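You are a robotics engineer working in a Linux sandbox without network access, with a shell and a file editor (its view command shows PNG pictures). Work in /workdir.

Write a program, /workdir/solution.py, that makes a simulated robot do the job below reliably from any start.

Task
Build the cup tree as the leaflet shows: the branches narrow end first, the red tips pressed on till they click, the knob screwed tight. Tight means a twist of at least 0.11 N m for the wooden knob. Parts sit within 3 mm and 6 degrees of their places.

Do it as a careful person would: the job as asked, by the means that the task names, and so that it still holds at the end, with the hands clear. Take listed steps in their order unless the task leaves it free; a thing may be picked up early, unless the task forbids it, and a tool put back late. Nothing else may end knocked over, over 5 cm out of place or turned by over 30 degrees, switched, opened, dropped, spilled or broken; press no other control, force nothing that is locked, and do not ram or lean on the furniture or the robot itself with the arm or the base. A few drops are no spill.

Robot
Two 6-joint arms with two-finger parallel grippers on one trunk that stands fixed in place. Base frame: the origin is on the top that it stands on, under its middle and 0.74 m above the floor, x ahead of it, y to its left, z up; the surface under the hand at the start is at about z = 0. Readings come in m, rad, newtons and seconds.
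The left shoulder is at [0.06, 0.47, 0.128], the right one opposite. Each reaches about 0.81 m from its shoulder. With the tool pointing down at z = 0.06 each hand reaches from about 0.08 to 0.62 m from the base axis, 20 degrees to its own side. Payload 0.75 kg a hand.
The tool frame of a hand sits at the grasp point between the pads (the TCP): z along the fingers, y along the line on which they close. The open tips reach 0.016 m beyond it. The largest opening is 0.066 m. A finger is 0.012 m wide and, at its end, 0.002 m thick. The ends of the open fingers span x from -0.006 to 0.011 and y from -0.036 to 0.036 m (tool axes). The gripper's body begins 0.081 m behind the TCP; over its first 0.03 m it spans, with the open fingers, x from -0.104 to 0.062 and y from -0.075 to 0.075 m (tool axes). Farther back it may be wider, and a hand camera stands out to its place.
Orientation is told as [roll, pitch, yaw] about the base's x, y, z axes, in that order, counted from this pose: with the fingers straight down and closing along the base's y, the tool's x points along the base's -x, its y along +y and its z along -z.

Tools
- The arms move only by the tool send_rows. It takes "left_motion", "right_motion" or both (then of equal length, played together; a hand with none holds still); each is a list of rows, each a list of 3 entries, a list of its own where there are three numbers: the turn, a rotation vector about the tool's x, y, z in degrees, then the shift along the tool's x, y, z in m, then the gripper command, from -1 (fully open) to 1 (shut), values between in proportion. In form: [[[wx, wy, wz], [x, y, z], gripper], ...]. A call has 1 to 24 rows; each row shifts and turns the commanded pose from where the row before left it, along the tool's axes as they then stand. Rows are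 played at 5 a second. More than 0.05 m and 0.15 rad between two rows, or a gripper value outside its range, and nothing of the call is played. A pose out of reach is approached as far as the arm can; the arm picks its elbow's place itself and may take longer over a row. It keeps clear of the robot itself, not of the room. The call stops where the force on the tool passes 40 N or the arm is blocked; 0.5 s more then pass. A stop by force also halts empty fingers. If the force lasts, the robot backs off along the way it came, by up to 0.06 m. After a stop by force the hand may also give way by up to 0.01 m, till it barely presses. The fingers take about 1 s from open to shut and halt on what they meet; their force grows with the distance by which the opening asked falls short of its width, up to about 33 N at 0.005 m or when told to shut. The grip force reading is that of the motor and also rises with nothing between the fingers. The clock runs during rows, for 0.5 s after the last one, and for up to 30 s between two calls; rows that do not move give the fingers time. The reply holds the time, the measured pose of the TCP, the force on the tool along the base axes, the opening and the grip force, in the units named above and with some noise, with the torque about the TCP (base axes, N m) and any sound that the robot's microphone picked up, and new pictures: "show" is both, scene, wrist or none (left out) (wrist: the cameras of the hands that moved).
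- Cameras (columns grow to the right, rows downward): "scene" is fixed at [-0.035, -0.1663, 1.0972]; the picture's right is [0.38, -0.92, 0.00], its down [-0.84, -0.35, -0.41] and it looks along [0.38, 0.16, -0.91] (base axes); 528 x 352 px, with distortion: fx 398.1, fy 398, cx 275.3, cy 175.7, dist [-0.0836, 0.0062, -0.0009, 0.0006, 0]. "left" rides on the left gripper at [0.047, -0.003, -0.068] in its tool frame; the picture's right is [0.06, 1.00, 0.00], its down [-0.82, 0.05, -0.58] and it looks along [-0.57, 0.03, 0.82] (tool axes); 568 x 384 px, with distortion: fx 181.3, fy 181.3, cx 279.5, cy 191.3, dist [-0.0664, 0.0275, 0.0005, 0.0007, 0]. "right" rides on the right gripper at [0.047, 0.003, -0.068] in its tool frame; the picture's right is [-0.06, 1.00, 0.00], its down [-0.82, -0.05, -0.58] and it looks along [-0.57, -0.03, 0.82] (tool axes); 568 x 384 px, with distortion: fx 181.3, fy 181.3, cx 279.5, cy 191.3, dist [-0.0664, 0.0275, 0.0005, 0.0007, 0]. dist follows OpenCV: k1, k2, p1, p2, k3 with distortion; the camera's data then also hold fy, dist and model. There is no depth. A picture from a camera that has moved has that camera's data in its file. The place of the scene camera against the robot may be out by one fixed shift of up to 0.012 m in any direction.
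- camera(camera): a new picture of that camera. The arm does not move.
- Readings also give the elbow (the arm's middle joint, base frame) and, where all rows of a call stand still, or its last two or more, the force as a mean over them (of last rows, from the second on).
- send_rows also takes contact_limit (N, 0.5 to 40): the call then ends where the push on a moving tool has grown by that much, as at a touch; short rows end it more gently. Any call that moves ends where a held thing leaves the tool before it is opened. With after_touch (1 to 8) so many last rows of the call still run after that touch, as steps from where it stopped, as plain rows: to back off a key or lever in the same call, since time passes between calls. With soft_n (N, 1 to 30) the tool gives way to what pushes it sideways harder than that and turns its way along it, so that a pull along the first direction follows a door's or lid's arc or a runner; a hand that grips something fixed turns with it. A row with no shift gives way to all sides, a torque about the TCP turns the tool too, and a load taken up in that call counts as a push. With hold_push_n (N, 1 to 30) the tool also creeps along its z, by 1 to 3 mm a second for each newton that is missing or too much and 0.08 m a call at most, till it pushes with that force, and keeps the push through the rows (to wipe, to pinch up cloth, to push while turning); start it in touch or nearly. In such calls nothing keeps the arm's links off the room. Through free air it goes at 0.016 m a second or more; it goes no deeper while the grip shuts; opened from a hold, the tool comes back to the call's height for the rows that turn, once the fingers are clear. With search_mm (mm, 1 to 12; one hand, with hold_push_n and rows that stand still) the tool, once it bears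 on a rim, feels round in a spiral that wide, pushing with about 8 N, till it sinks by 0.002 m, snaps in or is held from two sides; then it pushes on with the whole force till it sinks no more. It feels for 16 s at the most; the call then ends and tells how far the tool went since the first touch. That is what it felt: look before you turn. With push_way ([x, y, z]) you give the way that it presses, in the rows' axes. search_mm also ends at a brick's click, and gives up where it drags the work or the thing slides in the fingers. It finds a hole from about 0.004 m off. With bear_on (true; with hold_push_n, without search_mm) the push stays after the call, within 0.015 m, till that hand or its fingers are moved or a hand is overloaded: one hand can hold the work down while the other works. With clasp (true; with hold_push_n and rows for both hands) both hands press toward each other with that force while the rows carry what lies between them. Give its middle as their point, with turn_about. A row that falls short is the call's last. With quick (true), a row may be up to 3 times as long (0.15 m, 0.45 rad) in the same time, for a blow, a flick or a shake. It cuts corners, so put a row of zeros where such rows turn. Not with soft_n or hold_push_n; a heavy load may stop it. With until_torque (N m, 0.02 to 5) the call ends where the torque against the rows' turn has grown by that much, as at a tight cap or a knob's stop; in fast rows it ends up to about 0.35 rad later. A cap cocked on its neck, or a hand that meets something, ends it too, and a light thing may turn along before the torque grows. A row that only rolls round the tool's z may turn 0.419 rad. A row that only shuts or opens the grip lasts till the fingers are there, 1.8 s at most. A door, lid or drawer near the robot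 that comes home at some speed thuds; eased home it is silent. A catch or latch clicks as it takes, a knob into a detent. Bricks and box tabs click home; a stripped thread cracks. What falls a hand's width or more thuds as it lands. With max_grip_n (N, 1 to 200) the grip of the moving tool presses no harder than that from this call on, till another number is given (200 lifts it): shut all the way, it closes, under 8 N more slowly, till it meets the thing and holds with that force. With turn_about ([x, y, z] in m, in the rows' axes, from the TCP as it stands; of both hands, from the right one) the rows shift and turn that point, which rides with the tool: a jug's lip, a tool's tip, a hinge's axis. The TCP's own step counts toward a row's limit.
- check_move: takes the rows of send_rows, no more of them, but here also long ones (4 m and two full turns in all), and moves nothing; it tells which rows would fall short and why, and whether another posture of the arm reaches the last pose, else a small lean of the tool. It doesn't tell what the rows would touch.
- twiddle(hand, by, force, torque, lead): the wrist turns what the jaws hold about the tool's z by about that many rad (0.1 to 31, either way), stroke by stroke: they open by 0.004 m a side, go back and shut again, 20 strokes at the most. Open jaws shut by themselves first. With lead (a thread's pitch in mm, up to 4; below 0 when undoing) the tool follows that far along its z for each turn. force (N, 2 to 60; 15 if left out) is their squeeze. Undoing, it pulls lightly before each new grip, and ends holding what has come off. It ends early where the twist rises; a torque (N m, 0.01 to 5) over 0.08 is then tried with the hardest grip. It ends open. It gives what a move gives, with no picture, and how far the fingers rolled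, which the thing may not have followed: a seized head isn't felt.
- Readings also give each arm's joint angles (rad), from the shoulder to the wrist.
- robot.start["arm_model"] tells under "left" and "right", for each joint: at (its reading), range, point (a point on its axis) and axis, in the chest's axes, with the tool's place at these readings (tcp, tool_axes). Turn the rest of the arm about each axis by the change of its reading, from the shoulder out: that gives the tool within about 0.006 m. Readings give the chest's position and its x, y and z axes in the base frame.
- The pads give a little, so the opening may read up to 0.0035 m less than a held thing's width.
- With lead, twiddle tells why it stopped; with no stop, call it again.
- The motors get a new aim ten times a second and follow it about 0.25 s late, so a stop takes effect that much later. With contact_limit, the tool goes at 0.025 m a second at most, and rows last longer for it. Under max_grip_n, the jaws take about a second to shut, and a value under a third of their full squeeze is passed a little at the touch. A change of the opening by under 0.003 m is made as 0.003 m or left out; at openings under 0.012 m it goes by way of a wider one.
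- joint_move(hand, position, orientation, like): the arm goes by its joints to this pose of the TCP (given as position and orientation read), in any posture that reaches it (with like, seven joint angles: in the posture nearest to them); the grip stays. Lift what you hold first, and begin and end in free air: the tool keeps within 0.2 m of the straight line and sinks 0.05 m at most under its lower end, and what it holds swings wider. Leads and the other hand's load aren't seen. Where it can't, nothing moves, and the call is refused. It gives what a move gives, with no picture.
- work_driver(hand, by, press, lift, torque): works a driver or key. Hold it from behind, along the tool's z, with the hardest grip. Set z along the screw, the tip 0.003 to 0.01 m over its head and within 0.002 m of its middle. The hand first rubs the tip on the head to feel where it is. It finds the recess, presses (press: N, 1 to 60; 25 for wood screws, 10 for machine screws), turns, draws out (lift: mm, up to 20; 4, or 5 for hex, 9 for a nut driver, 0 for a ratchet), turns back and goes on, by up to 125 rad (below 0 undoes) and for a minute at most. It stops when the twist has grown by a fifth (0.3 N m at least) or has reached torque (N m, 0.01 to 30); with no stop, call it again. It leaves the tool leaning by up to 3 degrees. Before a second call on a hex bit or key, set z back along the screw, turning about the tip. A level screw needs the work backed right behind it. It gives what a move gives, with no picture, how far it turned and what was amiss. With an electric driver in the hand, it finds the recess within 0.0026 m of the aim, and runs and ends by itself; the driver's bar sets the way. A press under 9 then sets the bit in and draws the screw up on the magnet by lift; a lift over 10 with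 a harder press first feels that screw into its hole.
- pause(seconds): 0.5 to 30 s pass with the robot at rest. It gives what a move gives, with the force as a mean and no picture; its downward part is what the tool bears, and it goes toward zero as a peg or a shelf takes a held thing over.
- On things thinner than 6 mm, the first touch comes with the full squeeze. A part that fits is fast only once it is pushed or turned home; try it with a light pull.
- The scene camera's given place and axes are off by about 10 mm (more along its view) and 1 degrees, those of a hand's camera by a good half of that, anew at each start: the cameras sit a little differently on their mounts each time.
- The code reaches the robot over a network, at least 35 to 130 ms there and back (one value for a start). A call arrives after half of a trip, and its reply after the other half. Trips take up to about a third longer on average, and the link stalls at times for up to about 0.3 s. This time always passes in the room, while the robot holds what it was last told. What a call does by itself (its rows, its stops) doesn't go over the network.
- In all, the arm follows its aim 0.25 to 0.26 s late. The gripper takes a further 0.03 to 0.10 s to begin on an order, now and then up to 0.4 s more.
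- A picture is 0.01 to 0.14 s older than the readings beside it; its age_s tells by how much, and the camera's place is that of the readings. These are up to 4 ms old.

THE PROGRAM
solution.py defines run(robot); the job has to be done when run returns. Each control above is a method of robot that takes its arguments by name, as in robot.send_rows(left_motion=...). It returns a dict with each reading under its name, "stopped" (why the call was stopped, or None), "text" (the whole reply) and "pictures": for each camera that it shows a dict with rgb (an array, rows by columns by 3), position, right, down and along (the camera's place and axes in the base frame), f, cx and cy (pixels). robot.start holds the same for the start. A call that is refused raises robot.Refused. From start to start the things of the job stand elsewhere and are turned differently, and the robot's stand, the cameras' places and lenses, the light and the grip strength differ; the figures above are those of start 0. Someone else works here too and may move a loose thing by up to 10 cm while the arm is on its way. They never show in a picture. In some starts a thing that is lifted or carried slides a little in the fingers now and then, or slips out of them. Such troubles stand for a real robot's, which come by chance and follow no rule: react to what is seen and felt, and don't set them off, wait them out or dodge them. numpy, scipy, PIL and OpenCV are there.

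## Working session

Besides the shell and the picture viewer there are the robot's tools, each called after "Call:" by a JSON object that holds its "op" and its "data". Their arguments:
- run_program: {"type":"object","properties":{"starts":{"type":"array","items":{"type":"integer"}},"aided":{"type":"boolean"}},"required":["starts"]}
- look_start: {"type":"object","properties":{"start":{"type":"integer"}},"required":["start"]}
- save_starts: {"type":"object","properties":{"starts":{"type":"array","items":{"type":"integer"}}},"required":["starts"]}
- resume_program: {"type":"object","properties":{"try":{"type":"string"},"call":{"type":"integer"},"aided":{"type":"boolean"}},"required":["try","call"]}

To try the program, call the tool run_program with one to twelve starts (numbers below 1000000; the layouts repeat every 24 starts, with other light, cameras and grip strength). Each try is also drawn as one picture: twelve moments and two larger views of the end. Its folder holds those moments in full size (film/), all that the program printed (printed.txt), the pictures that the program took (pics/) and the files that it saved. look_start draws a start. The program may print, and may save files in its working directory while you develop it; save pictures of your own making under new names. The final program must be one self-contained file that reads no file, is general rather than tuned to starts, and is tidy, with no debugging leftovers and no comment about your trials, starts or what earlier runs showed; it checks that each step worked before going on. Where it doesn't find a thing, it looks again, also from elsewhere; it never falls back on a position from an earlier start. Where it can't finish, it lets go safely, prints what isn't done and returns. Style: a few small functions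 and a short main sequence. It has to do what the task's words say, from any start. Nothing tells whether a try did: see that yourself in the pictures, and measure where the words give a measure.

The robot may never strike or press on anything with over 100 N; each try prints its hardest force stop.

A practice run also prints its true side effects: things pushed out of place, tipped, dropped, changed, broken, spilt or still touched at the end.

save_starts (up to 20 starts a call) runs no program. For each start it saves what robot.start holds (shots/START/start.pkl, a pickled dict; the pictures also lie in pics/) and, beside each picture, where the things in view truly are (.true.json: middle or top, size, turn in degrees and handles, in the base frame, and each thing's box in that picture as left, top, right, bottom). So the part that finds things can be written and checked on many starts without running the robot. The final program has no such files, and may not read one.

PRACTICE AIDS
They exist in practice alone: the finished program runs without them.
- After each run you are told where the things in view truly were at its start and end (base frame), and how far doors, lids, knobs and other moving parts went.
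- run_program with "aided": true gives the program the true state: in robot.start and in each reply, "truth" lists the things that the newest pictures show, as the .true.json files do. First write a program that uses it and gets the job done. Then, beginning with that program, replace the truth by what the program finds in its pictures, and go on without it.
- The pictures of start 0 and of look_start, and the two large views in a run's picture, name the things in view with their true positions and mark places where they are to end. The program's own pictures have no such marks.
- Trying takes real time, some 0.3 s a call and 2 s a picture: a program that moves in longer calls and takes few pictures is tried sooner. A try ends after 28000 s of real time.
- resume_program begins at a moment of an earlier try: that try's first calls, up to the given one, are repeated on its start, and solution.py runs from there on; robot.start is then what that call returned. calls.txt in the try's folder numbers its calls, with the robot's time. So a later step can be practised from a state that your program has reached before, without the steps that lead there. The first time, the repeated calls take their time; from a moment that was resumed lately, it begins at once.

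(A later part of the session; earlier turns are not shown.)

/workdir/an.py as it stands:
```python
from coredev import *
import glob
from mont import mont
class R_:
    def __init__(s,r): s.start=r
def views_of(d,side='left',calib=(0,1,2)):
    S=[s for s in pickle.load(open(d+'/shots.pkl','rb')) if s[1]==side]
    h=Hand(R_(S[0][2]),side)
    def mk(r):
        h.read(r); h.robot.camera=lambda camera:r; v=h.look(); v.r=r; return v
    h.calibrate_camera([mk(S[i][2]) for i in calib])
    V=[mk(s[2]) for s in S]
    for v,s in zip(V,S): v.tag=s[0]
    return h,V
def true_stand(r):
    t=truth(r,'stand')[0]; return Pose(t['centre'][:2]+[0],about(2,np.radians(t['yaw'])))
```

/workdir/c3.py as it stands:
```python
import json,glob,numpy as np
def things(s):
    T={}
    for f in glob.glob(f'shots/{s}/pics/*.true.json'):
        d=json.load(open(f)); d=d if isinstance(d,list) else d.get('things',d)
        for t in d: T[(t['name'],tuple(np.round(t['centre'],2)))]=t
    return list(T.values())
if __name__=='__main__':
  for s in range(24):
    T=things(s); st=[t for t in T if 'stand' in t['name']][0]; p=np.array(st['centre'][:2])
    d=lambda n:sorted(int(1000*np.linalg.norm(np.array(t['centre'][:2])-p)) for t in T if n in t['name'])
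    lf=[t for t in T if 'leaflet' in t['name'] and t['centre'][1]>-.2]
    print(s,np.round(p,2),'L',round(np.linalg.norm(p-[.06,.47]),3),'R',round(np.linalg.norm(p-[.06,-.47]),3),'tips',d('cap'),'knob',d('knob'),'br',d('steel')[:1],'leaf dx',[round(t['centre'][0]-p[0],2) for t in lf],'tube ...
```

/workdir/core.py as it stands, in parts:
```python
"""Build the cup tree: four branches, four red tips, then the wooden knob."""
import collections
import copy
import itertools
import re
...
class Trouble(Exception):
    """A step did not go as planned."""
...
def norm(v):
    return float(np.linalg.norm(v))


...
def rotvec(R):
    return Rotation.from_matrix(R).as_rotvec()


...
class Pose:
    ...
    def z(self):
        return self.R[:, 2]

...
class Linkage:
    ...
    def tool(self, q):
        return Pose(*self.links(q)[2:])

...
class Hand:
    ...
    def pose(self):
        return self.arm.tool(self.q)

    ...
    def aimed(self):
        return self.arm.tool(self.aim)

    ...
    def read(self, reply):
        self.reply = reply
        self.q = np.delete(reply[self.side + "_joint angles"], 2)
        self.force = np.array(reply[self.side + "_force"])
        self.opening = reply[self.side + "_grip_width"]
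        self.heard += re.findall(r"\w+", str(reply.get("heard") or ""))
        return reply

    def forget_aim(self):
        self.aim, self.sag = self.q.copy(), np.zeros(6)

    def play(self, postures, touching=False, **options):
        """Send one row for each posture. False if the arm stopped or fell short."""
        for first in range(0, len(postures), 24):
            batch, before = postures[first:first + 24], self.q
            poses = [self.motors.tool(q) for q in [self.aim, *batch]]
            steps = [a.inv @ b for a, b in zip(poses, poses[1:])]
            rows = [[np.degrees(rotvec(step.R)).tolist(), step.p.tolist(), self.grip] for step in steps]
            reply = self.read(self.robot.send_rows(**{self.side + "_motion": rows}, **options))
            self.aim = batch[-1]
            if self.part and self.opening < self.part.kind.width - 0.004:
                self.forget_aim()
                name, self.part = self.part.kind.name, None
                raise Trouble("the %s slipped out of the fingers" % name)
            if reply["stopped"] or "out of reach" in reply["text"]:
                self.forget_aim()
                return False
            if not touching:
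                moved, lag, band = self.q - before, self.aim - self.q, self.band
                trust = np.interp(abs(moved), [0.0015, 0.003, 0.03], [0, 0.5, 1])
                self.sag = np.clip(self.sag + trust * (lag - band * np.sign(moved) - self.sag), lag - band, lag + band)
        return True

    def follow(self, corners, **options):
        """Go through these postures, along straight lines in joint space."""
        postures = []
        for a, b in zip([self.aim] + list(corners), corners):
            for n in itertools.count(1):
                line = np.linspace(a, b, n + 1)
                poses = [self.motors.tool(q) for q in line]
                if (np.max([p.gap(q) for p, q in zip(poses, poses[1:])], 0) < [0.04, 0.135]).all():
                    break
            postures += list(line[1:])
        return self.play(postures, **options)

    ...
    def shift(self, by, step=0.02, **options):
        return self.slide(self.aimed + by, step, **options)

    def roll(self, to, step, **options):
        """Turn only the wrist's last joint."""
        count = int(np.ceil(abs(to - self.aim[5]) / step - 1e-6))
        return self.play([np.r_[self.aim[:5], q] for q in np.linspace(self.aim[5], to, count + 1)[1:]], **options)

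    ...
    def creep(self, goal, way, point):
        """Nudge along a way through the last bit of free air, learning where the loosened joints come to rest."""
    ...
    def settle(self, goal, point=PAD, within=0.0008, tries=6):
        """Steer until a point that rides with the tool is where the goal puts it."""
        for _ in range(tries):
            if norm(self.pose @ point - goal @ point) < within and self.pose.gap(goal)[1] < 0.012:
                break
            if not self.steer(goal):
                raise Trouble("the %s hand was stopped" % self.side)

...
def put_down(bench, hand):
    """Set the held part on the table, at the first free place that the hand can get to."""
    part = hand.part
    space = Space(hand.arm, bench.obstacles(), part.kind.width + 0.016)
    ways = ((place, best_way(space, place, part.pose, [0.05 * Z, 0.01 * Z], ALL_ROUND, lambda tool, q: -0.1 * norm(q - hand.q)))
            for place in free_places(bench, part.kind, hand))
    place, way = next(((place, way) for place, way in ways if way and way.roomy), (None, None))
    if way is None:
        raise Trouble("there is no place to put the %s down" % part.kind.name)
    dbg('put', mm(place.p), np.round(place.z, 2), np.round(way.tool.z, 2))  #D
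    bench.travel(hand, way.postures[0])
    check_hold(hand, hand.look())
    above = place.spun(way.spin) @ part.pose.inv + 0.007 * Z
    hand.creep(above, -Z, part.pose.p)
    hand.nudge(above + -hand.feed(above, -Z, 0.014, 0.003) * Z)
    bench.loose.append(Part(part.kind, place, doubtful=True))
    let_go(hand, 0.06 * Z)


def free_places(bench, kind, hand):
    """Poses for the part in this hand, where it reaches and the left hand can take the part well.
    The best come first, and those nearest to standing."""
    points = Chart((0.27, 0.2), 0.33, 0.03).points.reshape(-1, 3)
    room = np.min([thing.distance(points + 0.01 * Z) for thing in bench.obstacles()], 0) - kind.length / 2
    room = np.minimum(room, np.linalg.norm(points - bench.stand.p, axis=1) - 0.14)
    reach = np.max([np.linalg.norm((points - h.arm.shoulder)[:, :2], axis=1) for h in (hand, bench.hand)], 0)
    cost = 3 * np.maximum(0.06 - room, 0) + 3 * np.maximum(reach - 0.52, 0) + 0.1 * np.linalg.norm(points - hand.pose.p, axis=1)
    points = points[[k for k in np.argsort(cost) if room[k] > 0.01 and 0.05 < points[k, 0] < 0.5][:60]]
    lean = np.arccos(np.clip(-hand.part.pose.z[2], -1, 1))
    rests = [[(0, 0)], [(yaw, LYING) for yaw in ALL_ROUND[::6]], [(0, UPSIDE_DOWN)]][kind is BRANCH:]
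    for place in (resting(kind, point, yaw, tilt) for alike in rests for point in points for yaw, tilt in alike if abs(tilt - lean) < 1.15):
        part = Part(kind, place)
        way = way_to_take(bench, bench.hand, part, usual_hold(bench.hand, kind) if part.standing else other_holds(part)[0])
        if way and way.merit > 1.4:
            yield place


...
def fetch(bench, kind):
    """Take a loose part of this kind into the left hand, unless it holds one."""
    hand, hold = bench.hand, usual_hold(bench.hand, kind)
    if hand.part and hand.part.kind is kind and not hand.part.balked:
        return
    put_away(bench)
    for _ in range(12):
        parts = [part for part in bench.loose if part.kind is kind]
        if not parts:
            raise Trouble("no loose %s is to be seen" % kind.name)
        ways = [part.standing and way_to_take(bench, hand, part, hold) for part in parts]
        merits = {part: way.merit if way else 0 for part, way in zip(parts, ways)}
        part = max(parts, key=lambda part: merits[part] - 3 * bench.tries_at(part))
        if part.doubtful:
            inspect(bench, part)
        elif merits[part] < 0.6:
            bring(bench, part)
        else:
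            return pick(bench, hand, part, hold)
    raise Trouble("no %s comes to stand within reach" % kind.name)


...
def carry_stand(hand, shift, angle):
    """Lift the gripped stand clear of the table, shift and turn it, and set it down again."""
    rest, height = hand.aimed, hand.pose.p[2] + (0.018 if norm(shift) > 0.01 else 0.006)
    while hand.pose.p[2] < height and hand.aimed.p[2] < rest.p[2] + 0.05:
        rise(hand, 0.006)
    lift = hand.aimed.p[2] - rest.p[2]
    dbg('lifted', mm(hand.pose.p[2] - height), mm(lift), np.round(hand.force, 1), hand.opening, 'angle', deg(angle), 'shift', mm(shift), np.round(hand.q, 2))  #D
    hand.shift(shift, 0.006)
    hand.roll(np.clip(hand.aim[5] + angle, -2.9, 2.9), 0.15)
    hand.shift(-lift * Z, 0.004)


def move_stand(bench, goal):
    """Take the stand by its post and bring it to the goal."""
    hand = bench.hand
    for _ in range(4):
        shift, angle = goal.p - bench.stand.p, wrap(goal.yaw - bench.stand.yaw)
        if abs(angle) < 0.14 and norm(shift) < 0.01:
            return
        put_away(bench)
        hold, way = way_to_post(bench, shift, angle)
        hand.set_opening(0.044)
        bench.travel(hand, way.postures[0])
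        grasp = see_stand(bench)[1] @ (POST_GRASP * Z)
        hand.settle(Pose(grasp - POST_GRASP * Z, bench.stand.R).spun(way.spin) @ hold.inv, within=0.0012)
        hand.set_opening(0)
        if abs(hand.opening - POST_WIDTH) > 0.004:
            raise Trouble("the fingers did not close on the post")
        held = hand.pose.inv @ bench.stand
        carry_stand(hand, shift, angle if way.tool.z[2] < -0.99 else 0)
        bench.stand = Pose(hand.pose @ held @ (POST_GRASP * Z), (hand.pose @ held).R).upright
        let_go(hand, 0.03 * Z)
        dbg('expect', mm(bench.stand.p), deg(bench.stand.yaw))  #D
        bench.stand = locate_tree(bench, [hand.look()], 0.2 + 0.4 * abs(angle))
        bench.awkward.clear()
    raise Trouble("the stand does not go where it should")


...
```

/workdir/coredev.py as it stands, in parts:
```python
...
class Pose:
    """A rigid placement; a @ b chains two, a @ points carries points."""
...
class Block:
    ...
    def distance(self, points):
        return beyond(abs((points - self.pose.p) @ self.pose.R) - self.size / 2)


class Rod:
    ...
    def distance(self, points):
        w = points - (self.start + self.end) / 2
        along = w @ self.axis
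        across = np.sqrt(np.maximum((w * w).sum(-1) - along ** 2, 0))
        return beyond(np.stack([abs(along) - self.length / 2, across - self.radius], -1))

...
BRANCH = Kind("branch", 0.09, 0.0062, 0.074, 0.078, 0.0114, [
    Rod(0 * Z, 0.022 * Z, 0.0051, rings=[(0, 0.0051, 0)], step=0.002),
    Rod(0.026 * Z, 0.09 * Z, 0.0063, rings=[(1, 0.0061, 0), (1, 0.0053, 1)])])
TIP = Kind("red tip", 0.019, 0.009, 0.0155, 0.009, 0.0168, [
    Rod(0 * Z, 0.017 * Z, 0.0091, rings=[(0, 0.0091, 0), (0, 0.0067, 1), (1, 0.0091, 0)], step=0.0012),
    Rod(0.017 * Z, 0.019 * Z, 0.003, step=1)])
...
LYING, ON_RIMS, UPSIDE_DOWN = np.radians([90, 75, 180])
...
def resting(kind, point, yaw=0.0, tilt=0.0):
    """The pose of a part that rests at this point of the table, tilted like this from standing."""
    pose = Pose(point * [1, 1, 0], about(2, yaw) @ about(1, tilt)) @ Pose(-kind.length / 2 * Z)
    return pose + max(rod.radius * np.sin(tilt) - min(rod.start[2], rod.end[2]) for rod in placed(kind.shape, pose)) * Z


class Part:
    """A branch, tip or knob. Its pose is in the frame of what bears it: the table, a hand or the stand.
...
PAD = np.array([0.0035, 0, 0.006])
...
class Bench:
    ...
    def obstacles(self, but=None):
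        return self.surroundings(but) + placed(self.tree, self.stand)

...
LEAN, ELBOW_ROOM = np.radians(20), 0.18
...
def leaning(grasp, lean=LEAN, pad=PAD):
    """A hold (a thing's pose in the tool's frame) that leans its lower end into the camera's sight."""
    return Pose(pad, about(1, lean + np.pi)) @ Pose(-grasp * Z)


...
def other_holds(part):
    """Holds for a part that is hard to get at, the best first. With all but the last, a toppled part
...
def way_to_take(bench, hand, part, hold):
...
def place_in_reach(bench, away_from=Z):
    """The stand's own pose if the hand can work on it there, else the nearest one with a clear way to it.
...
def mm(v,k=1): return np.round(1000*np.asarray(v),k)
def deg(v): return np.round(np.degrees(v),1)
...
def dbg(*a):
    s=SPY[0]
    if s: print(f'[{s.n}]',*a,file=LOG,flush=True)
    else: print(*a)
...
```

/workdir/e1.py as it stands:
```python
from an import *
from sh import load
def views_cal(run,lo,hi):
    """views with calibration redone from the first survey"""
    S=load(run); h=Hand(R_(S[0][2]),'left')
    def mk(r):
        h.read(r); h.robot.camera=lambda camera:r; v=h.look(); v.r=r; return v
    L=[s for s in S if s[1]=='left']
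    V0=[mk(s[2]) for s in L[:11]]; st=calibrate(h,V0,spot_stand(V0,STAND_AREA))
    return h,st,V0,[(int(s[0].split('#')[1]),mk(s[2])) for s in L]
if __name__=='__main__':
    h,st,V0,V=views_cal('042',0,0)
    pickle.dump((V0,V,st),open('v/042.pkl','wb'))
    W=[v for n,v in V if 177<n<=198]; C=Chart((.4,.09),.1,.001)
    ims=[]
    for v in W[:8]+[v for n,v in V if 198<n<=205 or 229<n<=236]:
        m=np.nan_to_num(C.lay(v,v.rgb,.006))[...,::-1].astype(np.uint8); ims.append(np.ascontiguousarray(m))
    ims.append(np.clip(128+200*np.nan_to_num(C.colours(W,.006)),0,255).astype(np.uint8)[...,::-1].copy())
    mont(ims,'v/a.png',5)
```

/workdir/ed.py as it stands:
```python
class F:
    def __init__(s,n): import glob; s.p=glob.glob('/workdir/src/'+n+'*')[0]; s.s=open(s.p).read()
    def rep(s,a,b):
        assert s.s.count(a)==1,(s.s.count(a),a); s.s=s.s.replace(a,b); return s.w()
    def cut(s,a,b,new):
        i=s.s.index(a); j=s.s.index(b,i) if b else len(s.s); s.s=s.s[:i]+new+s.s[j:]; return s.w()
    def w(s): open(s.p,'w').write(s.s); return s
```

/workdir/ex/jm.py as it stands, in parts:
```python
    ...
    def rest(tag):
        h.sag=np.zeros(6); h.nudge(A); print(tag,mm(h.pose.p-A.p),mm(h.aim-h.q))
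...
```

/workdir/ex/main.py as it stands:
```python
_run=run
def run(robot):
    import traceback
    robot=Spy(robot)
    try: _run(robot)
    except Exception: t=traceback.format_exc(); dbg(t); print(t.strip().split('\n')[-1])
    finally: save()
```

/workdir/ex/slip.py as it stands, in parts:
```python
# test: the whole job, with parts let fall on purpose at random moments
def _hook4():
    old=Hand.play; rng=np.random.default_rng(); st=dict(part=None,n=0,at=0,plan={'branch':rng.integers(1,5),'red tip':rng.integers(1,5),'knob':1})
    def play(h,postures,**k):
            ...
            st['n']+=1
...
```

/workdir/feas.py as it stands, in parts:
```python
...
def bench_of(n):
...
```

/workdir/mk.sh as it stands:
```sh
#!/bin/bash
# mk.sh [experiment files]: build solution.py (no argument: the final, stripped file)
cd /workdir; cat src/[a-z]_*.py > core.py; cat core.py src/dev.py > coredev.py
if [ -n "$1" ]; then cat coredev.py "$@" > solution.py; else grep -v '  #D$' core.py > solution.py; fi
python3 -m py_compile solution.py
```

Call:
{"op": "run_program", "data": {"starts": [0]}}

```text
start 0: the program ran to its end; ended at 27 s after 18 calls; force stops 0; side effects: none; picture: runs/047_start0/film.png
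truly, at the start (base frame, m): cup tree stand middle [0.225, 0.172, 0.106], turned 104.0 degrees; steel branch middle [0.273, 0.353, 0.051], turned -75.0 degrees; steel branch middle [0.317, 0.364, 0.051], turned -75.0 degrees; steel branch middle [0.362, 0.376, 0.051], turned -75.0 degrees; steel branch middle [0.406, 0.387, 0.051], turned -75.0 degrees; red tip cap middle [0.368, 0.09, 0.01], turned -108.0 degrees; red tip cap middle [0.308, 0.031, 0.01], turned 145.0 degrees; red tip cap middle [0.056, 0.196, 0.01], turned -175.0 degrees; red tip cap middle [0.048, 0.132, 0.01], turned -134.0 degrees; wooden knob middle [0.386, 0.262, 0.018], turned 137.0 degrees; wooden branch holder middle [0.34, 0.37, 0.012], turned 15.0 degrees; white rack base middle [0.275, -0.5, 0.02], turned -90.0 degrees; leaflet middle [0.584, 0.253, 0.133], turned -90.0 degrees; leaflet middle [0.579, -0.5, 0.133], turned -90.0 degrees; long bright tube middle [0.272, -0.23, 0.022], turned -90.0 degrees; teal locking strip middle [0.382, -0.265, 0.007], turned 0.0 degrees
truly, at the end (base frame, m): cup tree stand middle [0.225, 0.172, 0.106], turned 104.0 degrees; steel branch middle [0.273, 0.353, 0.051], turned -75.0 degrees; steel branch middle [0.317, 0.364, 0.051], turned -75.0 degrees; steel branch middle [0.362, 0.376, 0.051], turned -75.0 degrees; steel branch middle [0.406, 0.387, 0.051], turned -75.0 degrees; red tip cap middle [0.368, 0.09, 0.01], turned -108.0 degrees; red tip cap middle [0.308, 0.031, 0.01], turned 145.0 degrees; red tip cap middle [0.056, 0.196, 0.01], turned -175.0 degrees; red tip cap middle [0.048, 0.132, 0.01], turned -134.0 degrees; wooden knob middle [0.386, 0.262, 0.018], turned 137.0 degrees; leaflet middle [0.584, 0.253, 0.133], turned -90.0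 degrees; wooden branch holder middle [0.34, 0.37, 0.012], turned 15.0 degrees; white rack base middle [0.275, -0.5, 0.02], turned -90.0 degrees; leaflet middle [0.579, -0.5, 0.133], turned -90.0 degrees; long bright tube middle [0.272, -0.23, 0.022], turned -90.0 degrees; teal locking strip middle [0.382, -0.265, 0.007], turned 0.0 degrees
first [ 1.2 -1.3 -4.4] [ -4. -12.   4.   7.   0.  -4.]
again [ 1.2 -1.3 -4.4] [ -4. -12.   4.   7.   0.  -3.]
desynced [ -7.9  -1.4 -29.5]
null move [ 0.  6.  5.  4.  0. -2.] 0.6999999999999993 []
after [  0.1   0.2 -10.6] [  0. -16. -11.   1.   3.  -3.]
desynced [ -9.5  -0.3 -34.3]
null move [ 0.  5.  3.  2. -2.  0.] 0.8000000000000007 []
after [  1.3  -0.1 -10.6] [  1. -18.  -8.   1.   5.   1.]
['left hand out of reach, approached as far as the arm can: row 3 (row 3: the arm is stretched; short by 0.035 m and 0.0 rad)'] None [ 62.8 -42.2  14. ]
after out of reach, no resync [ 0.4  0.5 -5.1] [  1.  -4. -11.   1.   8.  -3.]
['left hand out of reach, approached as far as the arm can: row 3 (row 3: the arm is stretched; short by 0.034 m and 0.0 rad)'] None [ 62.1 -40.9  20.3]
[]
after out of reach, resync [  0.2  -0.4 -11.6] [  0. -19. -10.  -1.   3.  -1.]
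```

```bash
cd /workdir && python3 - <<'E'
from ed import F
e=F('e_')
e.cut("    def play(self, postures, touching=False","    def follow(",'''    def halt(self):
        """Make the pose that the arm reads the commanded one, whatever it was last told."""
        here = {name: self.reply[self.side + "_" + name] for name in ("position", "orientation")}
        self.read(self.robot.joint_move(hand=self.side, like=self.reply[self.side + "_joint angles"], **here))
        self.forget_aim()

    def learn_sag(self, moved, steps):
        """Update `sag` from how far the joints have moved in free air and the steps that they were told."""
        lag, band, side = self.aim - self.q, self.band, np.sign(moved)
        for step in steps:
            side = np.clip(side + step / band, -1, 1)
        trust = np.interp(abs(moved), [0.0015, 0.003, 0.03], [0, 0.5, 1])
        self.sag = np.clip(self.sag + trust * (lag - band * side - self.sag), lag - band, lag + band)

    def play(self, postures, touching=False, **options):
        """Send one row for each posture. False if the arm stopped or fell short."""
        for first in range(0, len(postures), 24):
            aims, before = [self.aim, *postures[first:first + 24]], self.q
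            poses = [self.motors.tool(q) for q in aims]
            steps = [a.inv @ b for a, b in zip(poses, poses[1:])]
            rows = [[np.degrees(rotvec(step.R)).tolist(), step.p.tolist(), self.grip] for step in steps]
            reply = self.read(self.robot.send_rows(**{self.side + "_motion": rows}, **options))
            self.aim, fell_short = aims[-1], "out of reach" in reply["text"]
            if reply["stopped"] or fell_short:
                self.forget_aim()
            elif not touching:
                self.learn_sag(self.q - before, np.diff(aims, axis=0))
            if self.part and self.opening < self.part.kind.width - 0.004:
                name, self.part = self.part.kind.name, None
                raise Trouble("the %s slipped out of the fingers" % name)
            if fell_short:
                self.halt()
            if reply["stopped"] or fell_short:
                return False
        return True

''')
i=F('i_')
i.cut("    lift = hand.aimed.p[2] - rest.p[2]\n","def move_stand",'''    dbg('lifted', mm(hand.pose.p[2] - height), np.round(hand.force, 1), hand.opening, 'angle', deg(angle), 'shift', mm(shift), np.round(hand.q, 2))  #D
    if hand.shift(shift, 0.006):
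        hand.roll(np.clip(hand.aim[5] + angle, -2.9, 2.9), 0.15)
    hand.shift((rest.p - hand.aimed.p) * Z, 0.004)


''')
i.rep("    for _ in range(4):\n        shift, angle","    for _ in range(7):\n        shift, angle")
h=F('h_')
h.rep('''    hand.creep(above, -Z, part.pose.p)
''','''    hand.settle(above + 0.022 * Z, within=0.003)
    hand.creep(above, -Z, part.pose.p)
''')
E
grep -h "ends where a held\|left the\|slipped\|leaves" runs/04[45]*/dbg.txt | cut -c1-250 | sed -e 's/^\[[0-9]*\] *//' | sort | uniq -c | head; grep -h "\] lifted" runs/04[016]*/dbg.txt | awk '{$1=""; print}' | grep -v "shift \[0. 0. 0.\]" | cut -c1-150 | head -30
```

```text
      4 Trouble: the branch slipped out of the fingers
      1 Trouble: the knob slipped out of the fingers
      1 Trouble: the red tip slipped out of the fingers
 lifted [-1.4 4.1 6.7] 18.0 [ -4.7 8.4 -15.8] 0.0214 angle -0.0 shift [ 4.3 -10. 0. ] [ 1.08 -0.04 1.71 0.04 1.53 -0.01]
 lifted [-3.2 3.7 6.3] 18.0 [ -2.9 4.1 -16.3] 0.0217 angle 0.2 shift [10.1 -2.4 0. ] [ 1.01 0.04 1.63 -0.02 1.49 0.09]
 lifted [ 0. 3.9 12.7] 24.0 [-12. 19.1 -17.7] 0.0213 angle 0.0 shift [ 25. 115. 0.] [1. 0.56 0.87 0.14 1.48 2.57]
 lifted [-1.2 3.6 11.4] 24.0 [-13. 16.2 -17.2] 0.0217 angle 0.0 shift [10. 70. 0.] [0.9 0.53 0.92 0.26 1.6 1.98]
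 lifted [-0.9 1.3 10.2] 12.0 [ -8.6 13.3 -17.4] 0.0213 angle 5.1 shift [16.7 14.3 0. ] [ 0.96 0.43 1.05 -0.02 1.65 -0.01]
 lifted 3.5 30.0 [ -8.7 22.7 -19. ] 0.0215 angle 0.0 shift [-60. 25. 0.] [ 1.23 0.68 0.56 0.04 1.95 -0.01]
 lifted 2.1 30.0 [ -8.1 22.2 -20. ] 0.0215 angle -1.9 shift [-51.7 19.1 0. ] [ 1.23 0.63 0.66 0.05 1.91 -0.15]
 lifted 2.4 30.0 [-10.5 19.5 -18.4] 0.0214 angle 0.0 shift [-20. 60. 0.] [ 1.07 0.54 0.87 -0.26 1.58 -2.14]
 lifted 1.1 30.0 [-12.7 19.4 -19.1] 0.0214 angle 0.0 shift [-5. 40. 0.] [ 0.97 0.64 0.66 -0.02 1.85 0.01]
 lifted 5.8 24.0 [-12. 15.5 -17.8] 0.0214 angle 1.8 shift [-5.5 9.6 0. ] [ 0.93 0.47 0.94 -0.02 1.72 -0.05]
```

```bash
cd /workdir && python3 - <<'E'
from ed import F
e=F('e_')
e.cut("    def play(self, postures, touching=False","    def follow(",'''    def play(self, postures, touching=False, **options):
        """Send one row for each posture. False if the arm stopped or fell short."""
        for first in range(0, len(postures), 24):
            aims, before = [self.aim, *postures[first:first + 24]], self.q
            poses = [self.motors.tool(q) for q in aims]
            steps = [a.inv @ b for a, b in zip(poses, poses[1:])]
            rows = [[np.degrees(rotvec(step.R)).tolist(), step.p.tolist(), self.grip] for step in steps]
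            reply = self.read(self.robot.send_rows(**{self.side + "_motion": rows}, **options))
            if self.part and self.opening < self.part.kind.width - 0.004:
                name, self.part = self.part.kind.name, None
                self.halt()
                raise Trouble("the %s slipped out of the fingers" % name)
            if reply["stopped"] or "out of reach" in reply["text"]:
                self.halt()
                return False
            self.aim = aims[-1]
            if not touching:
                self.learn_sag(self.q - before, np.diff(aims, axis=0))
        return True

''')
e.cut("    def halt(self):","    def learn_sag(",'''    def halt(self):
        """Make the pose that the arm reads the commanded one, as a stop does by itself."""
        self.forget_aim()
        if not self.reply["stopped"]:
            here = {name: self.reply[self.side + "_" + name] for name in ("position", "orientation")}
            self.read(self.robot.joint_move(hand=self.side, like=self.reply[self.side + "_joint angles"], **here))
            self.forget_aim()

''')
F('a_').rep("FINGERS_DOWN = np.diag([-1.0, 1.0, -1.0])\n","")
E
grep -n FINGERS_DOWN src/*.py ex/main.py ex/slip.py; ./mk.sh ex/main.py
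```

```text
(no output)
```

Call:
{"op": "run_program", "data": {"starts": [134,124,129,153,149,167]}}

```text
start 134: the program ran to its end; ended at 1462 s after 817 calls; force stops 0; side effects: none; picture: runs/048_start134/film.png
truly, at the start (base frame, m): cup tree stand middle [0.367, 0.032, 0.106], turned -83.0 degrees; steel branch middle [0.272, 0.252, 0.051], turned -92.0 degrees; steel branch middle [0.318, 0.25, 0.051], turned -92.0 degrees; steel branch middle [0.364, 0.249, 0.051], turned -92.0 degrees; steel branch middle [0.41, 0.247, 0.051], turned -92.0 degrees; red tip cap middle [0.264, 0.071, 0.01], turned 105.0 degrees; red tip cap middle [0.211, 0.078, 0.01], turned 128.0 degrees; red tip cap middle [0.124, -0.069, 0.01], turned 7.0 degrees; red tip cap middle [0.374, -0.097, 0.01], turned -66.0 degrees; wooden knob middle [0.418, 0.165, 0.018], turned -123.0 degrees; wooden branch holder middle [0.341, 0.25, 0.012], turned -2.0 degrees; long bright tube middle [0.322, -0.28, 0.022], turned -90.0 degrees; long bright tube middle [0.291, -0.28, 0.022], turned -90.0 degrees; long bright tube middle [0.26, -0.28, 0.022], turned -90.0 degrees; black side rail middle [0.38, -0.29, 0.017], turned 0.0 degrees; long bright tube middle [0.229, -0.28, 0.022], turned -90.0 degrees
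truly, at the end (base frame, m): cup tree stand middle [0.337, 0.09, 0.106], turned -128.0 degrees; steel branch middle [0.376, 0.059, 0.171], turned -92.0 degrees; steel branch middle [0.368, 0.129, 0.116], turned -6.0 degrees; steel branch middle [0.306, 0.051, 0.116], turned 160.0 degrees; steel branch middle [0.297, 0.121, 0.171], turned 71.0 degrees; red tip cap middle [0.273, 0.14, 0.2], turned 148.0 degrees; red tip cap middle [0.4, 0.04, 0.2], turned 93.0 degrees; red tip cap middle [0.287, 0.026, 0.145], turned -7.0 degrees; red tip cap middle [0.387, 0.153, 0.145], turned 111.0 degrees; wooden knob middle [0.337, 0.09, 0.218], turned -41.0 degrees; white rack base middle [0.325, -0.55, 0.02], turned -90.0 degrees; long bright tube middle [0.291, -0.28, 0.022], turned -90.0 degrees; long bright tube middle [0.322, -0.28, 0.022], turned -90.0 degrees; long bright tube middle [0.26, -0.28, 0.022], turned -90.0 degrees; long bright tube middle [0.229, -0.28, 0.022], turned -90.0 degrees; black side rail middle [0.38, -0.29, 0.017], turned 0.0 degrees
The cup tree is built.

start 124: the program ran to its end; ended at 1306 s after 717 calls; force stops 0; side effects: none; picture: runs/048_start124/film.png
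truly, at the start (base frame, m): cup tree stand middle [0.287, 0.107, 0.106], turned 111.0 degrees; steel branch middle [0.207, 0.268, 0.051], turned -90.0 degrees; steel branch middle [0.253, 0.267, 0.051], turned -90.0 degrees; steel branch middle [0.299, 0.267, 0.051], turned -90.0 degrees; steel branch middle [0.345, 0.267, 0.051], turned -90.0 degrees; red tip cap middle [0.099, 0.096, 0.01], turned 88.0 degrees; red tip cap middle [0.422, 0.153, 0.01], turned -92.0 degrees; red tip cap middle [0.198, -0.028, 0.01], turned 170.0 degrees; red tip cap middle [0.331, -0.065, 0.01], turned 110.0 degrees; wooden knob middle [0.421, 0.07, 0.018], turned -167.0 degrees; wooden branch holder middle [0.276, 0.267, 0.012], turned 0.0 degrees; white rack base middle [0.275, -0.55, 0.02], turned -90.0 degrees; leaflet middle [0.566, 0.122, 0.133], turned -87.0 degrees; long bright tube middle [0.272, -0.28, 0.022], turned -90.0 degrees; black side rail middle [0.33, -0.29, 0.017], turned 0.0 degrees; long bright tube middle [0.241, -0.28, 0.022], turned -90.0 degrees
truly, at the end (base frame, m): cup tree stand middle [0.284, 0.118, 0.106], turned 156.0 degrees; steel branch middle [0.329, 0.098, 0.116], turned -61.0 degrees; steel branch middle [0.264, 0.073, 0.171], turned -168.0 degrees; steel branch middle [0.238, 0.138, 0.116], turned 86.0 degrees; steel branch middle [0.305, 0.164, 0.171], turned -10.0 degrees; red tip cap middle [0.21, 0.15, 0.145], turned 23.0 degrees; red tip cap middle [0.252, 0.044, 0.2], turned -140.0 degrees; red tip cap middle [0.358, 0.085, 0.145], turned 148.0 degrees; red tip cap middle [0.317, 0.192, 0.2], turned -77.0 degrees; wooden knob middle [0.284, 0.118, 0.218], turned -38.0 degrees; white rack base middle [0.275, -0.55, 0.02],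 turned -90.0 degrees; long bright tube middle [0.272, -0.28, 0.022], turned -90.0 degrees; black side rail middle [0.33, -0.29, 0.017], turned 0.0 degrees; long bright tube middle [0.241, -0.28, 0.022], turned -90.0 degrees; teal locking strip middle [0.382, -0.315, 0.007], turned 0.0 degrees; long bright tube middle [0.21, -0.28, 0.022], turned -90.0 degrees
The cup tree is built.

start 129: the program ran to its end; ended at 1016 s after 598 calls; force stops 1, the hardest at 40 N; side effects: none; picture: runs/048_start129/film.png
truly, at the start (base frame, m): cup tree stand middle [0.274, 0.156, 0.106], turned 0.0 degrees; steel branch middle [0.251, 0.281, 0.051], turned -79.0 degrees; steel branch middle [0.296, 0.289, 0.051], turned -79.0 degrees; steel branch middle [0.341, 0.298, 0.051], turned -79.0 degrees; steel branch middle [0.386, 0.306, 0.051], turned -79.0 degrees; red tip cap middle [0.392, -0.1, 0.01], turned 16.0 degrees; red tip cap middle [0.458, 0.087, 0.01], turned -26.0 degrees; red tip cap middle [0.13, -0.094, 0.01], turned 69.0 degrees; red tip cap middle [0.406, 0.082, 0.01], turned 105.0 degrees; wooden knob middle [0.357, 0.019, 0.018], turned 114.0 degrees; wooden branch holder middle [0.318, 0.293, 0.012], turned 11.0 degrees; white rack base middle [0.325, -0.55, 0.02], turned -90.0 degrees; long bright tube middle [0.291, -0.28, 0.022], turned -90.0 degrees; long bright tube middle [0.322, -0.28, 0.022], turned -90.0 degrees; long bright tube middle [0.26, -0.28, 0.022], turned -90.0 degrees; long bright tube middle [0.229, -0.28, 0.022], turned -90.0 degrees
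truly, at the end (base frame, m): cup tree stand middle [0.266, 0.154, 0.106], turned -28.0 degrees; steel branch middle [0.29, 0.198, 0.171], turned 28.0 degrees; steel branch middle [0.242, 0.11, 0.171], turned -175.0 degrees; steel branch middle [0.31, 0.13, 0.116], turned -85.0 degrees; steel branch middle [0.222, 0.178, 0.116], turned 96.0 degrees; red tip cap middle [0.305, 0.225, 0.2], turned -163.0 degrees; red tip cap middle [0.337, 0.115, 0.145], turned -17.0 degrees; red tip cap middle [0.227, 0.083, 0.2], turned 39.0 degrees; red tip cap middle [0.195, 0.193, 0.145], turned 47.0 degrees; wooden knob middle [0.266, 0.154, 0.218], turned -120.0 degrees; white rack base middle [0.325, -0.55, 0.02], turned -90.0 degrees; wooden branch holder middle [0.312, 0.295, 0.012], turned 10.0 degrees; long bright tube middle [0.291, -0.28, 0.022], turned -90.0 degrees; long bright tube middle [0.322, -0.28, 0.022], turned -90.0 degrees; long bright tube middle [0.26, -0.28, 0.022], turned -90.0 degrees; long bright tube middle [0.229, -0.28, 0.022], turned -90.0 degrees
The cup tree is built.

start 153: the program ran to its end; ended at 1164 s after 673 calls; force stops 0; side effects: none; picture: runs/048_start153/film.png
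truly, at the start (base frame, m): cup tree stand middle [0.274, 0.156, 0.106], turned 0.0 degrees; steel branch middle [0.251, 0.281, 0.051], turned -79.0 degrees; steel branch middle [0.296, 0.289, 0.051], turned -79.0 degrees; steel branch middle [0.341, 0.298, 0.051], turned -79.0 degrees; steel branch middle [0.386, 0.306, 0.051], turned -79.0 degrees; red tip cap middle [0.392, -0.1, 0.01], turned 16.0 degrees; red tip cap middle [0.458, 0.087, 0.01], turned -26.0 degrees; red tip cap middle [0.13, -0.094, 0.01], turned 69.0 degrees; red tip cap middle [0.406, 0.082, 0.01], turned 105.0 degrees; wooden knob middle [0.357, 0.019, 0.018], turned 114.0 degrees; white rack base middle [0.325, -0.55, 0.02], turned -90.0 degrees; wooden branch holder middle [0.318, 0.293, 0.012], turned 11.0 degrees; long bright tube middle [0.291, -0.28, 0.022], turned -90.0 degrees; long bright tube middle [0.322, -0.28, 0.022], turned -90.0 degrees; long bright tube middle [0.26, -0.28, 0.022], turned -90.0 degrees; long bright tube middle [0.229, -0.28, 0.022], turned -90.0 degrees
truly, at the end (base frame, m): cup tree stand middle [0.263, 0.16, 0.106], turned -153.0 degrees; steel branch middle [0.219, 0.137, 0.116], turned 178.0 degrees; steel branch middle [0.286, 0.116, 0.171], turned -118.0 degrees; steel branch middle [0.24, 0.204, 0.171], turned 57.0 degrees; steel branch middle [0.307, 0.183, 0.116], turned -30.0 degrees; red tip cap middle [0.335, 0.197, 0.145], turned 139.0 degrees; red tip cap middle [0.226, 0.232, 0.2], turned 178.0 degrees; red tip cap middle [0.191, 0.122, 0.145], turned 24.0 degrees; red tip cap middle [0.3, 0.088, 0.2], turned -172.0 degrees; wooden knob middle [0.263, 0.16, 0.218], turned -71.0 degrees; white rack base middle [0.325, -0.55, 0.02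], turned -90.0 degrees; wooden branch holder middle [0.311, 0.297, 0.012], turned 11.0 degrees; long bright tube middle [0.291, -0.28, 0.022], turned -90.0 degrees; long bright tube middle [0.322, -0.28, 0.022], turned -90.0 degrees; long bright tube middle [0.26, -0.28, 0.022], turned -90.0 degrees; long bright tube middle [0.229, -0.28, 0.022], turned -90.0 degrees
The cup tree is built.

start 149: the program ran to its end; ended at 1267 s after 714 calls; force stops 0; side effects: none; picture: runs/048_start149/film.png
truly, at the start (base frame, m): cup tree stand middle [0.191, 0.123, 0.106], turned 175.0 degrees; steel branch middle [0.157, 0.319, 0.051], turned -85.0 degrees; steel branch middle [0.203, 0.323, 0.051], turned -85.0 degrees; steel branch middle [0.249, 0.328, 0.051], turned -85.0 degrees; steel branch middle [0.295, 0.332, 0.051], turned -85.0 degrees; red tip cap middle [0.337, 0.015, 0.01], turned -32.0 degrees; red tip cap middle [0.164, 0.241, 0.01], turned 109.0 degrees; red tip cap middle [0.302, 0.262, 0.01], turned -39.0 degrees; red tip cap middle [0.377, 0.189, 0.01], turned -21.0 degrees; wooden knob middle [0.498, -0.004, 0.018], turned 32.0 degrees; wooden branch holder middle [0.226, 0.325, 0.012], turned 5.0 degrees; white rack base middle [0.275, -0.5, 0.02], turned -90.0 degrees; leaflet middle [0.564, 0.272, 0.133], turned -93.0 degrees; leaflet middle [0.579, -0.5, 0.133], turned -90.0 degrees; long bright tube middle [0.272, -0.23, 0.022], turned -90.0 degrees; black side rail middle [0.33, -0.24, 0.017], turned 0.0 degrees
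truly, at the end (base frame, m): cup tree stand middle [0.186, 0.133, 0.106], turned 175.0 degrees; steel branch middle [0.182, 0.083, 0.171], turned -40.0 degrees; steel branch middle [0.19, 0.182, 0.171], turned -5.0 degrees; steel branch middle [0.236, 0.128, 0.116], turned -63.0 degrees; steel branch middle [0.136, 0.137, 0.116], turned 119.0 degrees; red tip cap middle [0.179, 0.052, 0.2], turned -72.0 degrees; red tip cap middle [0.193, 0.213, 0.2], turned -6.0 degrees; red tip cap middle [0.267, 0.126, 0.145], turned 52.0 degrees; red tip cap middle [0.105, 0.139, 0.145], turned 173.0 degrees; wooden knob middle [0.186, 0.133, 0.218], turned -70.0 degrees; white rack base middle [0.275, -0.5, 0.02], turned -90.0 degrees; wooden branch holder middle [0.221, 0.332, 0.012], turned 5.0 degrees; leaflet middle [0.579, -0.5, 0.133], turned -90.0 degrees; long bright tube middle [0.272, -0.23, 0.022], turned -90.0 degrees; teal locking strip middle [0.382, -0.265, 0.007], turned 0.0 degrees; black side rail middle [0.33, -0.24, 0.017], turned 0.0 degrees
Trouble: it found no way there; nothing moved
Trouble: the branch is not in its socket
Trouble: the branch is not in its socket
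The cup tree is built.

start 167: the program ran to its end; ended at 1260 s after 716 calls; force stops 0; side effects: none; picture: runs/048_start167/film.png
truly, at the start (base frame, m): cup tree stand middle [0.163, 0.059, 0.106], turned -13.0 degrees; steel branch middle [0.247, 0.254, 0.051], turned -103.0 degrees; steel branch middle [0.292, 0.244, 0.051], turned -103.0 degrees; steel branch middle [0.337, 0.234, 0.051], turned -103.0 degrees; steel branch middle [0.382, 0.224, 0.051], turned -103.0 degrees; red tip cap middle [0.496, 0.077, 0.01], turned 52.0 degrees; red tip cap middle [0.191, 0.231, 0.01], turned -27.0 degrees; red tip cap middle [0.306, -0.141, 0.01], turned -124.0 degrees; red tip cap middle [0.405, 0.046, 0.01], turned -98.0 degrees; wooden knob middle [0.344, -0.035, 0.018], turned 31.0 degrees; white rack base middle [0.325, -0.55, 0.02], turned -90.0 degrees; long bright tube middle [0.291, -0.28, 0.022], turned -90.0 degrees; long bright tube middle [0.322, -0.28, 0.022], turned -90.0 degrees; long bright tube middle [0.26, -0.28, 0.022], turned -90.0 degrees; long bright tube middle [0.229, -0.28, 0.022], turned -90.0 degrees; black side rail middle [0.38, -0.29, 0.017], turned 0.0 degrees
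truly, at the end (base frame, m): cup tree stand middle [0.157, 0.062, 0.106], turned 42.0 degrees; steel branch middle [0.191, 0.025, 0.171], turned -104.0 degrees; steel branch middle [0.195, 0.095, 0.116], turned -37.0 degrees; steel branch middle [0.124, 0.1, 0.171], turned 59.0 degrees; steel branch middle [0.12, 0.03, 0.116], turned 145.0 degrees; red tip cap middle [0.211, 0.002, 0.2], turned 42.0 degrees; red tip cap middle [0.219, 0.116, 0.145], turned 35.0 degrees; red tip cap middle [0.103, 0.123, 0.2], turned -132.0 degrees; red tip cap middle [0.096, 0.009, 0.145], turned 168.0 degrees; wooden knob middle [0.157, 0.062, 0.218], turned 150.0 degrees; white rack base middle [0.325, -0.55, 0.02], turned -90.0 degrees; long bright tube middle [0.291, -0.28, 0.022], turned -90.0 degrees; long bright tube middle [0.322, -0.28, 0.022], turned -90.0 degrees; long bright tube middle [0.26, -0.28, 0.022], turned -90.0 degrees; long bright tube middle [0.229, -0.28, 0.022], turned -90.0 degrees; black side rail middle [0.38, -0.29, 0.017], turned 0.0 degrees
The cup tree is built.
```

```bash
cd /workdir && cp solution.py good_dev_048.py; grep -B5 "Trouble" runs/048_start149/dbg.txt | grep -v -e "colour" | cut -c1-220 | head -40; grep "\] branch [0-3]" runs/048_start149/dbg.txt | cut -c1-100; grep "\] tree" runs/048_start149/dbg.txt
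```

```text
[361] grip 0.0168
[364] hold 0.84 0.87 0.87 1 [-3.1 -0.2 21.1] [ 0.1  0.  -0.4] -21.7
[364] put [ 60. 290.   0.] [0. 0. 1.] [ 0.35 -0.13 -0.93]
[366] hold 0.87 0.87 0.87 2 [-3.1 -0.2 21. ] [ 0.2  0.  -0.5] -22.0
[373]    NOTE send_rows ["left hand out of reach, approached as far as the arm can: row 3 (row 3: the arm would meet the robot's body; short by 0.003 m and 0.0 rad)"]
[373] Trouble: it found no way there; nothing moved
--
[402] found [('kno', 0.483, -0.011)] [[0.46, 0.28], [0.46, -0.52]]
[402] handy {3: 2.31}
[404] hold 0.81 0.82 0.83 3 [-2.7 -0.1 20.5] [ 0.9 -0.1 -1.1] -22.0
[404] stand 0.7 136 [ 0.2 -1.7  0.3] [ 0.1 -0.2 -0.1]
[404] branch 3 0.0 0 foot [0. 0. 0.] end [ 0. -0. 90.]
[404] Trouble: the branch is not in its socket
--
[431] found [('kno', 0.483, -0.011)] [[0.46, 0.28], [0.46, -0.52]]
[431] handy {3: 2.31}
[433] hold 0.85 0.86 0.83 4 [-2.5 -0.1 20.2] [ 0.6 -0.  -1.2] -22.0
[433] stand 0.71 130 [ 0.3 -1.2  0.4] [ 0.1 -0.  -0.1]
[433] branch 3 0.0 0 foot [0. 0. 0.] end [ 0. -0. 90.]
[433] Trouble: the branch is not in its socket
[61] branch 0 0.74 75 foot [ 0.1 -0.  -0.7] end [-0.9  2.7 89.3]
[101] branch 2 0.77 75 foot [ 0.1  0.  -1.5] end [-1.   0.6 88.5]
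[131] branch 3 0.72 75 foot [ 0.1  0.2 -0.4] end [-0.5 -0.2 89.6]
[180] branch 1 0.76 75 foot [ 0.2 -0.1  0.1] end [-1.2  1.2 90.1]
[199] branch 1 0.83 75 foot [ 0.1  0.  -0.8] end [ 0.9  1.1 89.2]
[201] branch 1 0.82 130 foot [0.1 0.1 0. ] end [ 1.2  1.  90. ]
[263] branch 0 0.83 75 foot [ 0.1 -0.2 -2.3] end [ 0.3 -2.5 87.6]
[266] branch 0 0.79 118 foot [ 0.2 -0.2 -2.4] end [ 0.3 -2.6 87.5]
[313] branch 2 0.85 75 foot [ 0.1 -0.1 -1.8] end [ 0.3  1.1 88.2]
[316] branch 2 0.84 125 foot [ 0.1  0.  -0.2] end [ 1.3  0.8 89.8]
[404] branch 3 0.0 0 foot [0. 0. 0.] end [ 0. -0. 90.]
[433] branch 3 0.0 0 foot [0. 0. 0.] end [ 0. -0. 90.]
[461] branch 3 0.87 7 foot [-0.   0.1 -0.1] end [ 0.2 -0.8 89.9]
[464] branch 3 0.87 7 foot [-0.   0.1 -0.1] end [ 0.2 -0.8 89.9]
[402] tree [0.56, 0.52, 0.58, 0.75]
[431] tree [0.55, 0.53, 0.56, 0.74]
[459] tree [0.57, 0.5, 0.54, 0.64]
[712] tree [0.51, 0.51, 0.58, 0.56]
```

```bash
cd /workdir && python3 - <<'E'
from ed import F
e=F('e_')
e.rep('''            self.read(self.robot.joint_move(hand=self.side, like=self.reply[self.side + "_joint angles"], **here))
            self.forget_aim()
''','''            with contextlib.suppress(self.robot.Refused):
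                self.read(self.robot.joint_move(hand=self.side, like=self.reply[self.side + "_joint angles"], **here))
            self.forget_aim()
''')
F('a_').rep("import collections\n","import collections\nimport contextlib\n")
h=F('h_')
h.rep("if hand.part and hand.part.kind is kind and not hand.part.balked:","if hand.part and hand.part.kind is kind and not hand.part.balked and hand.part.pose.z @ hold.z > 0.98:")
h.rep('''    """Take a loose part of this kind into the left hand, unless it holds one."""''','''    """Take a loose part of this kind into the left hand, unless it holds one well."""''')
h.rep('''    reach = np.max([np.linalg.norm((points - h.arm.shoulder)[:, :2], axis=1) for h in (hand, bench.hand)], 0)
    cost = 3 * np.maximum(0.06 - room, 0) + 3 * np.maximum(reach - 0.52, 0) + 0.1 * np.linalg.norm(points - hand.pose.p, axis=1)
''','''    reaches = np.array([np.linalg.norm((points - each.arm.shoulder)[:, :2], axis=1) for each in (hand, bench.hand)])
    strain = abs(reaches - np.clip(reaches, 0.27, 0.52)).max(0)
    cost = 3 * np.maximum(0.06 - room, 0) + 3 * strain + 0.1 * np.linalg.norm(points - hand.pose.p, axis=1)
''')
E
cat lg3.sh; cat feas.py | head -30; cat e3.py | head -30
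```

```text
#!/bin/bash
for d in $(ls -d runs/$1*); do echo "== $d"; grep -e DROP -e Trouble -e '\] rests' -e '\] bars' -e '\] bring' -e '\] put' -e '\] expect' -e '\] reached' -e "NOTE" $d/dbg.txt | grep -v -e "heard: snap'" -e 'torque grew' | awk '!/reached/ || p {print} {p=/bring/}' | sed -e 's/  */ /g' -e 's/\[ /[/g' | cut -c1-${2:-90} | head -${3:-60} | awk '{printf "%s | ", $0} END {print ""}'; done
from an import *
import coredev as C
from c3 import things
import sys
class FR:
    def __init__(s,n): s.start=pickle.load(open(f'shots/{n}/start.pkl','rb'))
def bench_of(n):
    T=things(n); b=Bench(FR(n)); P=lambda t,z=0:Pose(t['centre'][:2]+[z],about(2,np.radians(t['yaw'])))
    b.stand=P([t for t in T if 'stand' in t['name']][0])
    h=[t for t in T if 'holder' in t['name']]
    b.holder=P(h[0]) if h else None
    b.loose=[Part(TIP,P(t)) for t in T if 'cap' in t['name']]+[Part(KNOB,P(t)) for t in T if 'wooden knob' in t['name']]+[Part(BRANCH,P(t,.006)) for t in T if 'steel' in t['name']]
    return b
def full(b):
    b.branches={k:Part(BRANCH,BRANCH_SEATS[k]) for k in range(4)}; b.loose=[p for p in b.loose if p.kind is not BRANCH]
if __name__=='__main__':
    B0=C.BODY_SPHERES.copy()
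    new=np.vstack([B0,[(-.08,0,z,.027) for z in(-.106,-.135,-.16)]])
    for n in map(int,sys.argv[1:]):
        b=bench_of(n); b.stand=place_in_reach(b); out=[]
        for infl,B in ((0,B0),(.004,new)):
            C.BODY_SPHERES=B+[0,0,0,infl]
            b.branches={k:Part(BRANCH,BRANCH_SEATS[k]) for k in range(4)}; b.tips={k:Part(TIP,TIP_SEATS[k]) for k in range(4)}; b.loose=[p for p in b.loose if p.kind is not BRANCH]
            print(n,infl,''.join(str(len(handy_sockets(b,b.stand.spun(y),TIP,{0,1,2,3}))) for y in np.radians(np.arange(0,180,15))),''.join(str(len(handy_sockets(b,b.stand.spun(y),BRANCH,{0,1,2,3}))) for y in np.radians(np.arange(0,180,15))),
              [ (lambda w: round(float(w.merit),1) if w else None)(way_to_take(b,b.hand,p,usual_hold(b.hand,p.kind))) for p in b.loose],flush=True)
from e1 import *
import coredev as C
C.dbg=lambda *a:None
for run,lo,hi,p in (('044_start8',322,330,(.41,.265,.017)),('044_start0',374,382,(.105,.135,.017)),('044_start0',478,486,(.175,-.04,.017)),('044_start5',350,358,(.268,.268,.017)),('044_start5',397,405,(.27,.44,.017))):
    h,st,V0,V=views_cal(run,0,0); part=Part(KNOB,resting(KNOB,np.array(p)))
    rests=[(0,0),(0,UPSIDE_DOWN),*itertools.product(ALL_ROUND[::3],(LYING,ON_RIMS))]
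    fits=[fit_rests(v,part,rests,[]) for n,v in V if lo<n<=hi]; ev=np.array([[f.count*(f.match-.4) for f in r] for r in fits if r]).sum(0)
    print(run,hi,len(fits),np.round(ev[:2]),np.round(np.sort(ev[2:])[-3:]),deg(rests[np.argmax(ev)]))
```

```bash
cd /workdir && ./mk.sh ex/main.py && cat > f1.py <<'E'
from feas import *
import coredev as C, multiprocessing as mp
def holds_ext(part):
    base=other_holds(part)
    if part.standing: return base,[]
    tilt=90; pad=PAD+max(0.013-(part.pose@(part.kind.waist*Z))[2],0)*Z
    e1=[leaning(part.kind.waist,l,pad) for l in np.radians([tilt+18,tilt+36,-tilt-18,-tilt-36,-tilt])]
    e2=[leaning(g,l,pad) for g in ((0.045,0.014) if part.kind is BRANCH else ()) for l in np.radians([90,60,120,-60,-120])]
    return base,e1,e2
def job(n):
    rng=np.random.default_rng(n); b=bench_of(n); T=things(n)
    b.leaflets=[Pose([0.47,0.2,0]),Pose([0.47,-0.55,0])]; b.stand=place_in_reach(b); out=[]
    for kind in (BRANCH,TIP):
        src=[p.middle for p in b.loose if p.kind is kind]; k=0
        while k<8:
            a=src[rng.integers(len(src))]; p=a+(b.stand.p-a)*rng.random()+rng.normal(0,.05,3); part=Part(kind,resting(kind,p,rng.uniform(-3.14,3.14),LYING))
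            S=np.array(part.spheres)
            if min((t.distance(S[:,:3])-S[:,3]).min() for t in b.obstacles())<0: continue
            k+=1; r=[any(way_to_take(b,h,part,hold) for h in (b.hand,b.helper) for hold in H) for H in holds_ext(part)]
            near=norm(part.middle-b.stand.p)<ELBOW_ROOM
            r2=r
            if near and not any(r):
                s=b.stand; b.stand=s+np.array([0,0,-1.]); r2=[any(way_to_take(b,h,part,hold) for h in (b.hand,b.helper) for hold in H) for H in holds_ext(part)]; b.stand=s
            out.append((kind is BRANCH,r[0],r[0] or r[1],any(r),r2[0],r2[0] or r2[1],any(r2)))
    return out
if __name__=='__main__':
    R=np.array(sum(mp.Pool(8).map(job,range(0,20)),[]))
    for k in (1,0): print('branch' if k else 'tip',np.round(R[R[:,0]==k][:,1:].mean(0),2))
E
nproc; time OMP_NUM_THREADS=1 python3 f1.py 2>&1 | tail -5
```

```text
2
branch [0.56 0.72 0.87 0.62 0.8  0.96]
tip [0.5  0.74 0.74 0.62 0.89 0.89]
real	0m4.811s
user	0m8.697s
sys	0m0.136s
```

```bash
cd /workdir && python3 - <<'E'
from ed import F
h=F('h_')
h.cut("def other_holds(part):","def way_to_take(",'''def other_holds(part):
    """Holds for a part that is hard to get at, the best first. With the first four, a toppled part can be
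    set down a quarter turn nearer to standing; the rest only serve to get it into the open."""
    kind = part.kind
    if part.standing:
        return [leaning(kind.grasp, lean) for lean in np.radians([20, 35, -20, 50, -35])]
    tilt = np.degrees(np.arccos(np.clip(part.pose.z[2], -1, 1)))
    pad = PAD + max(0.013 - (part.pose @ (kind.waist * Z))[2], 0) * Z
    leans = np.radians([tilt - 36, 53 - tilt, tilt - 29, 60 - tilt, tilt, -tilt, tilt + 30, -tilt - 30])
    places = [(kind.waist, lean) for lean in leans] + [*itertools.product((0.05, 0.03), leans[4:])] * (kind is BRANCH)
    return [leaning(grasp, lean, pad) for grasp, lean in places]


''')
h.rep("yield way.merit - 0.5 * rank -","yield way.merit - 0.5 * min(rank, 6) -")
F('g_').rep("for distance in (0.16, 0.21, 0.28, 0.34, 0.42)[0 if close else 2:]:","for distance in (0.13, 0.16, 0.21, 0.28, 0.34, 0.42)[0 if close else 3:]:")
E
./mk.sh ex/slip.py ex/main.py
```

```text
(no output)
```

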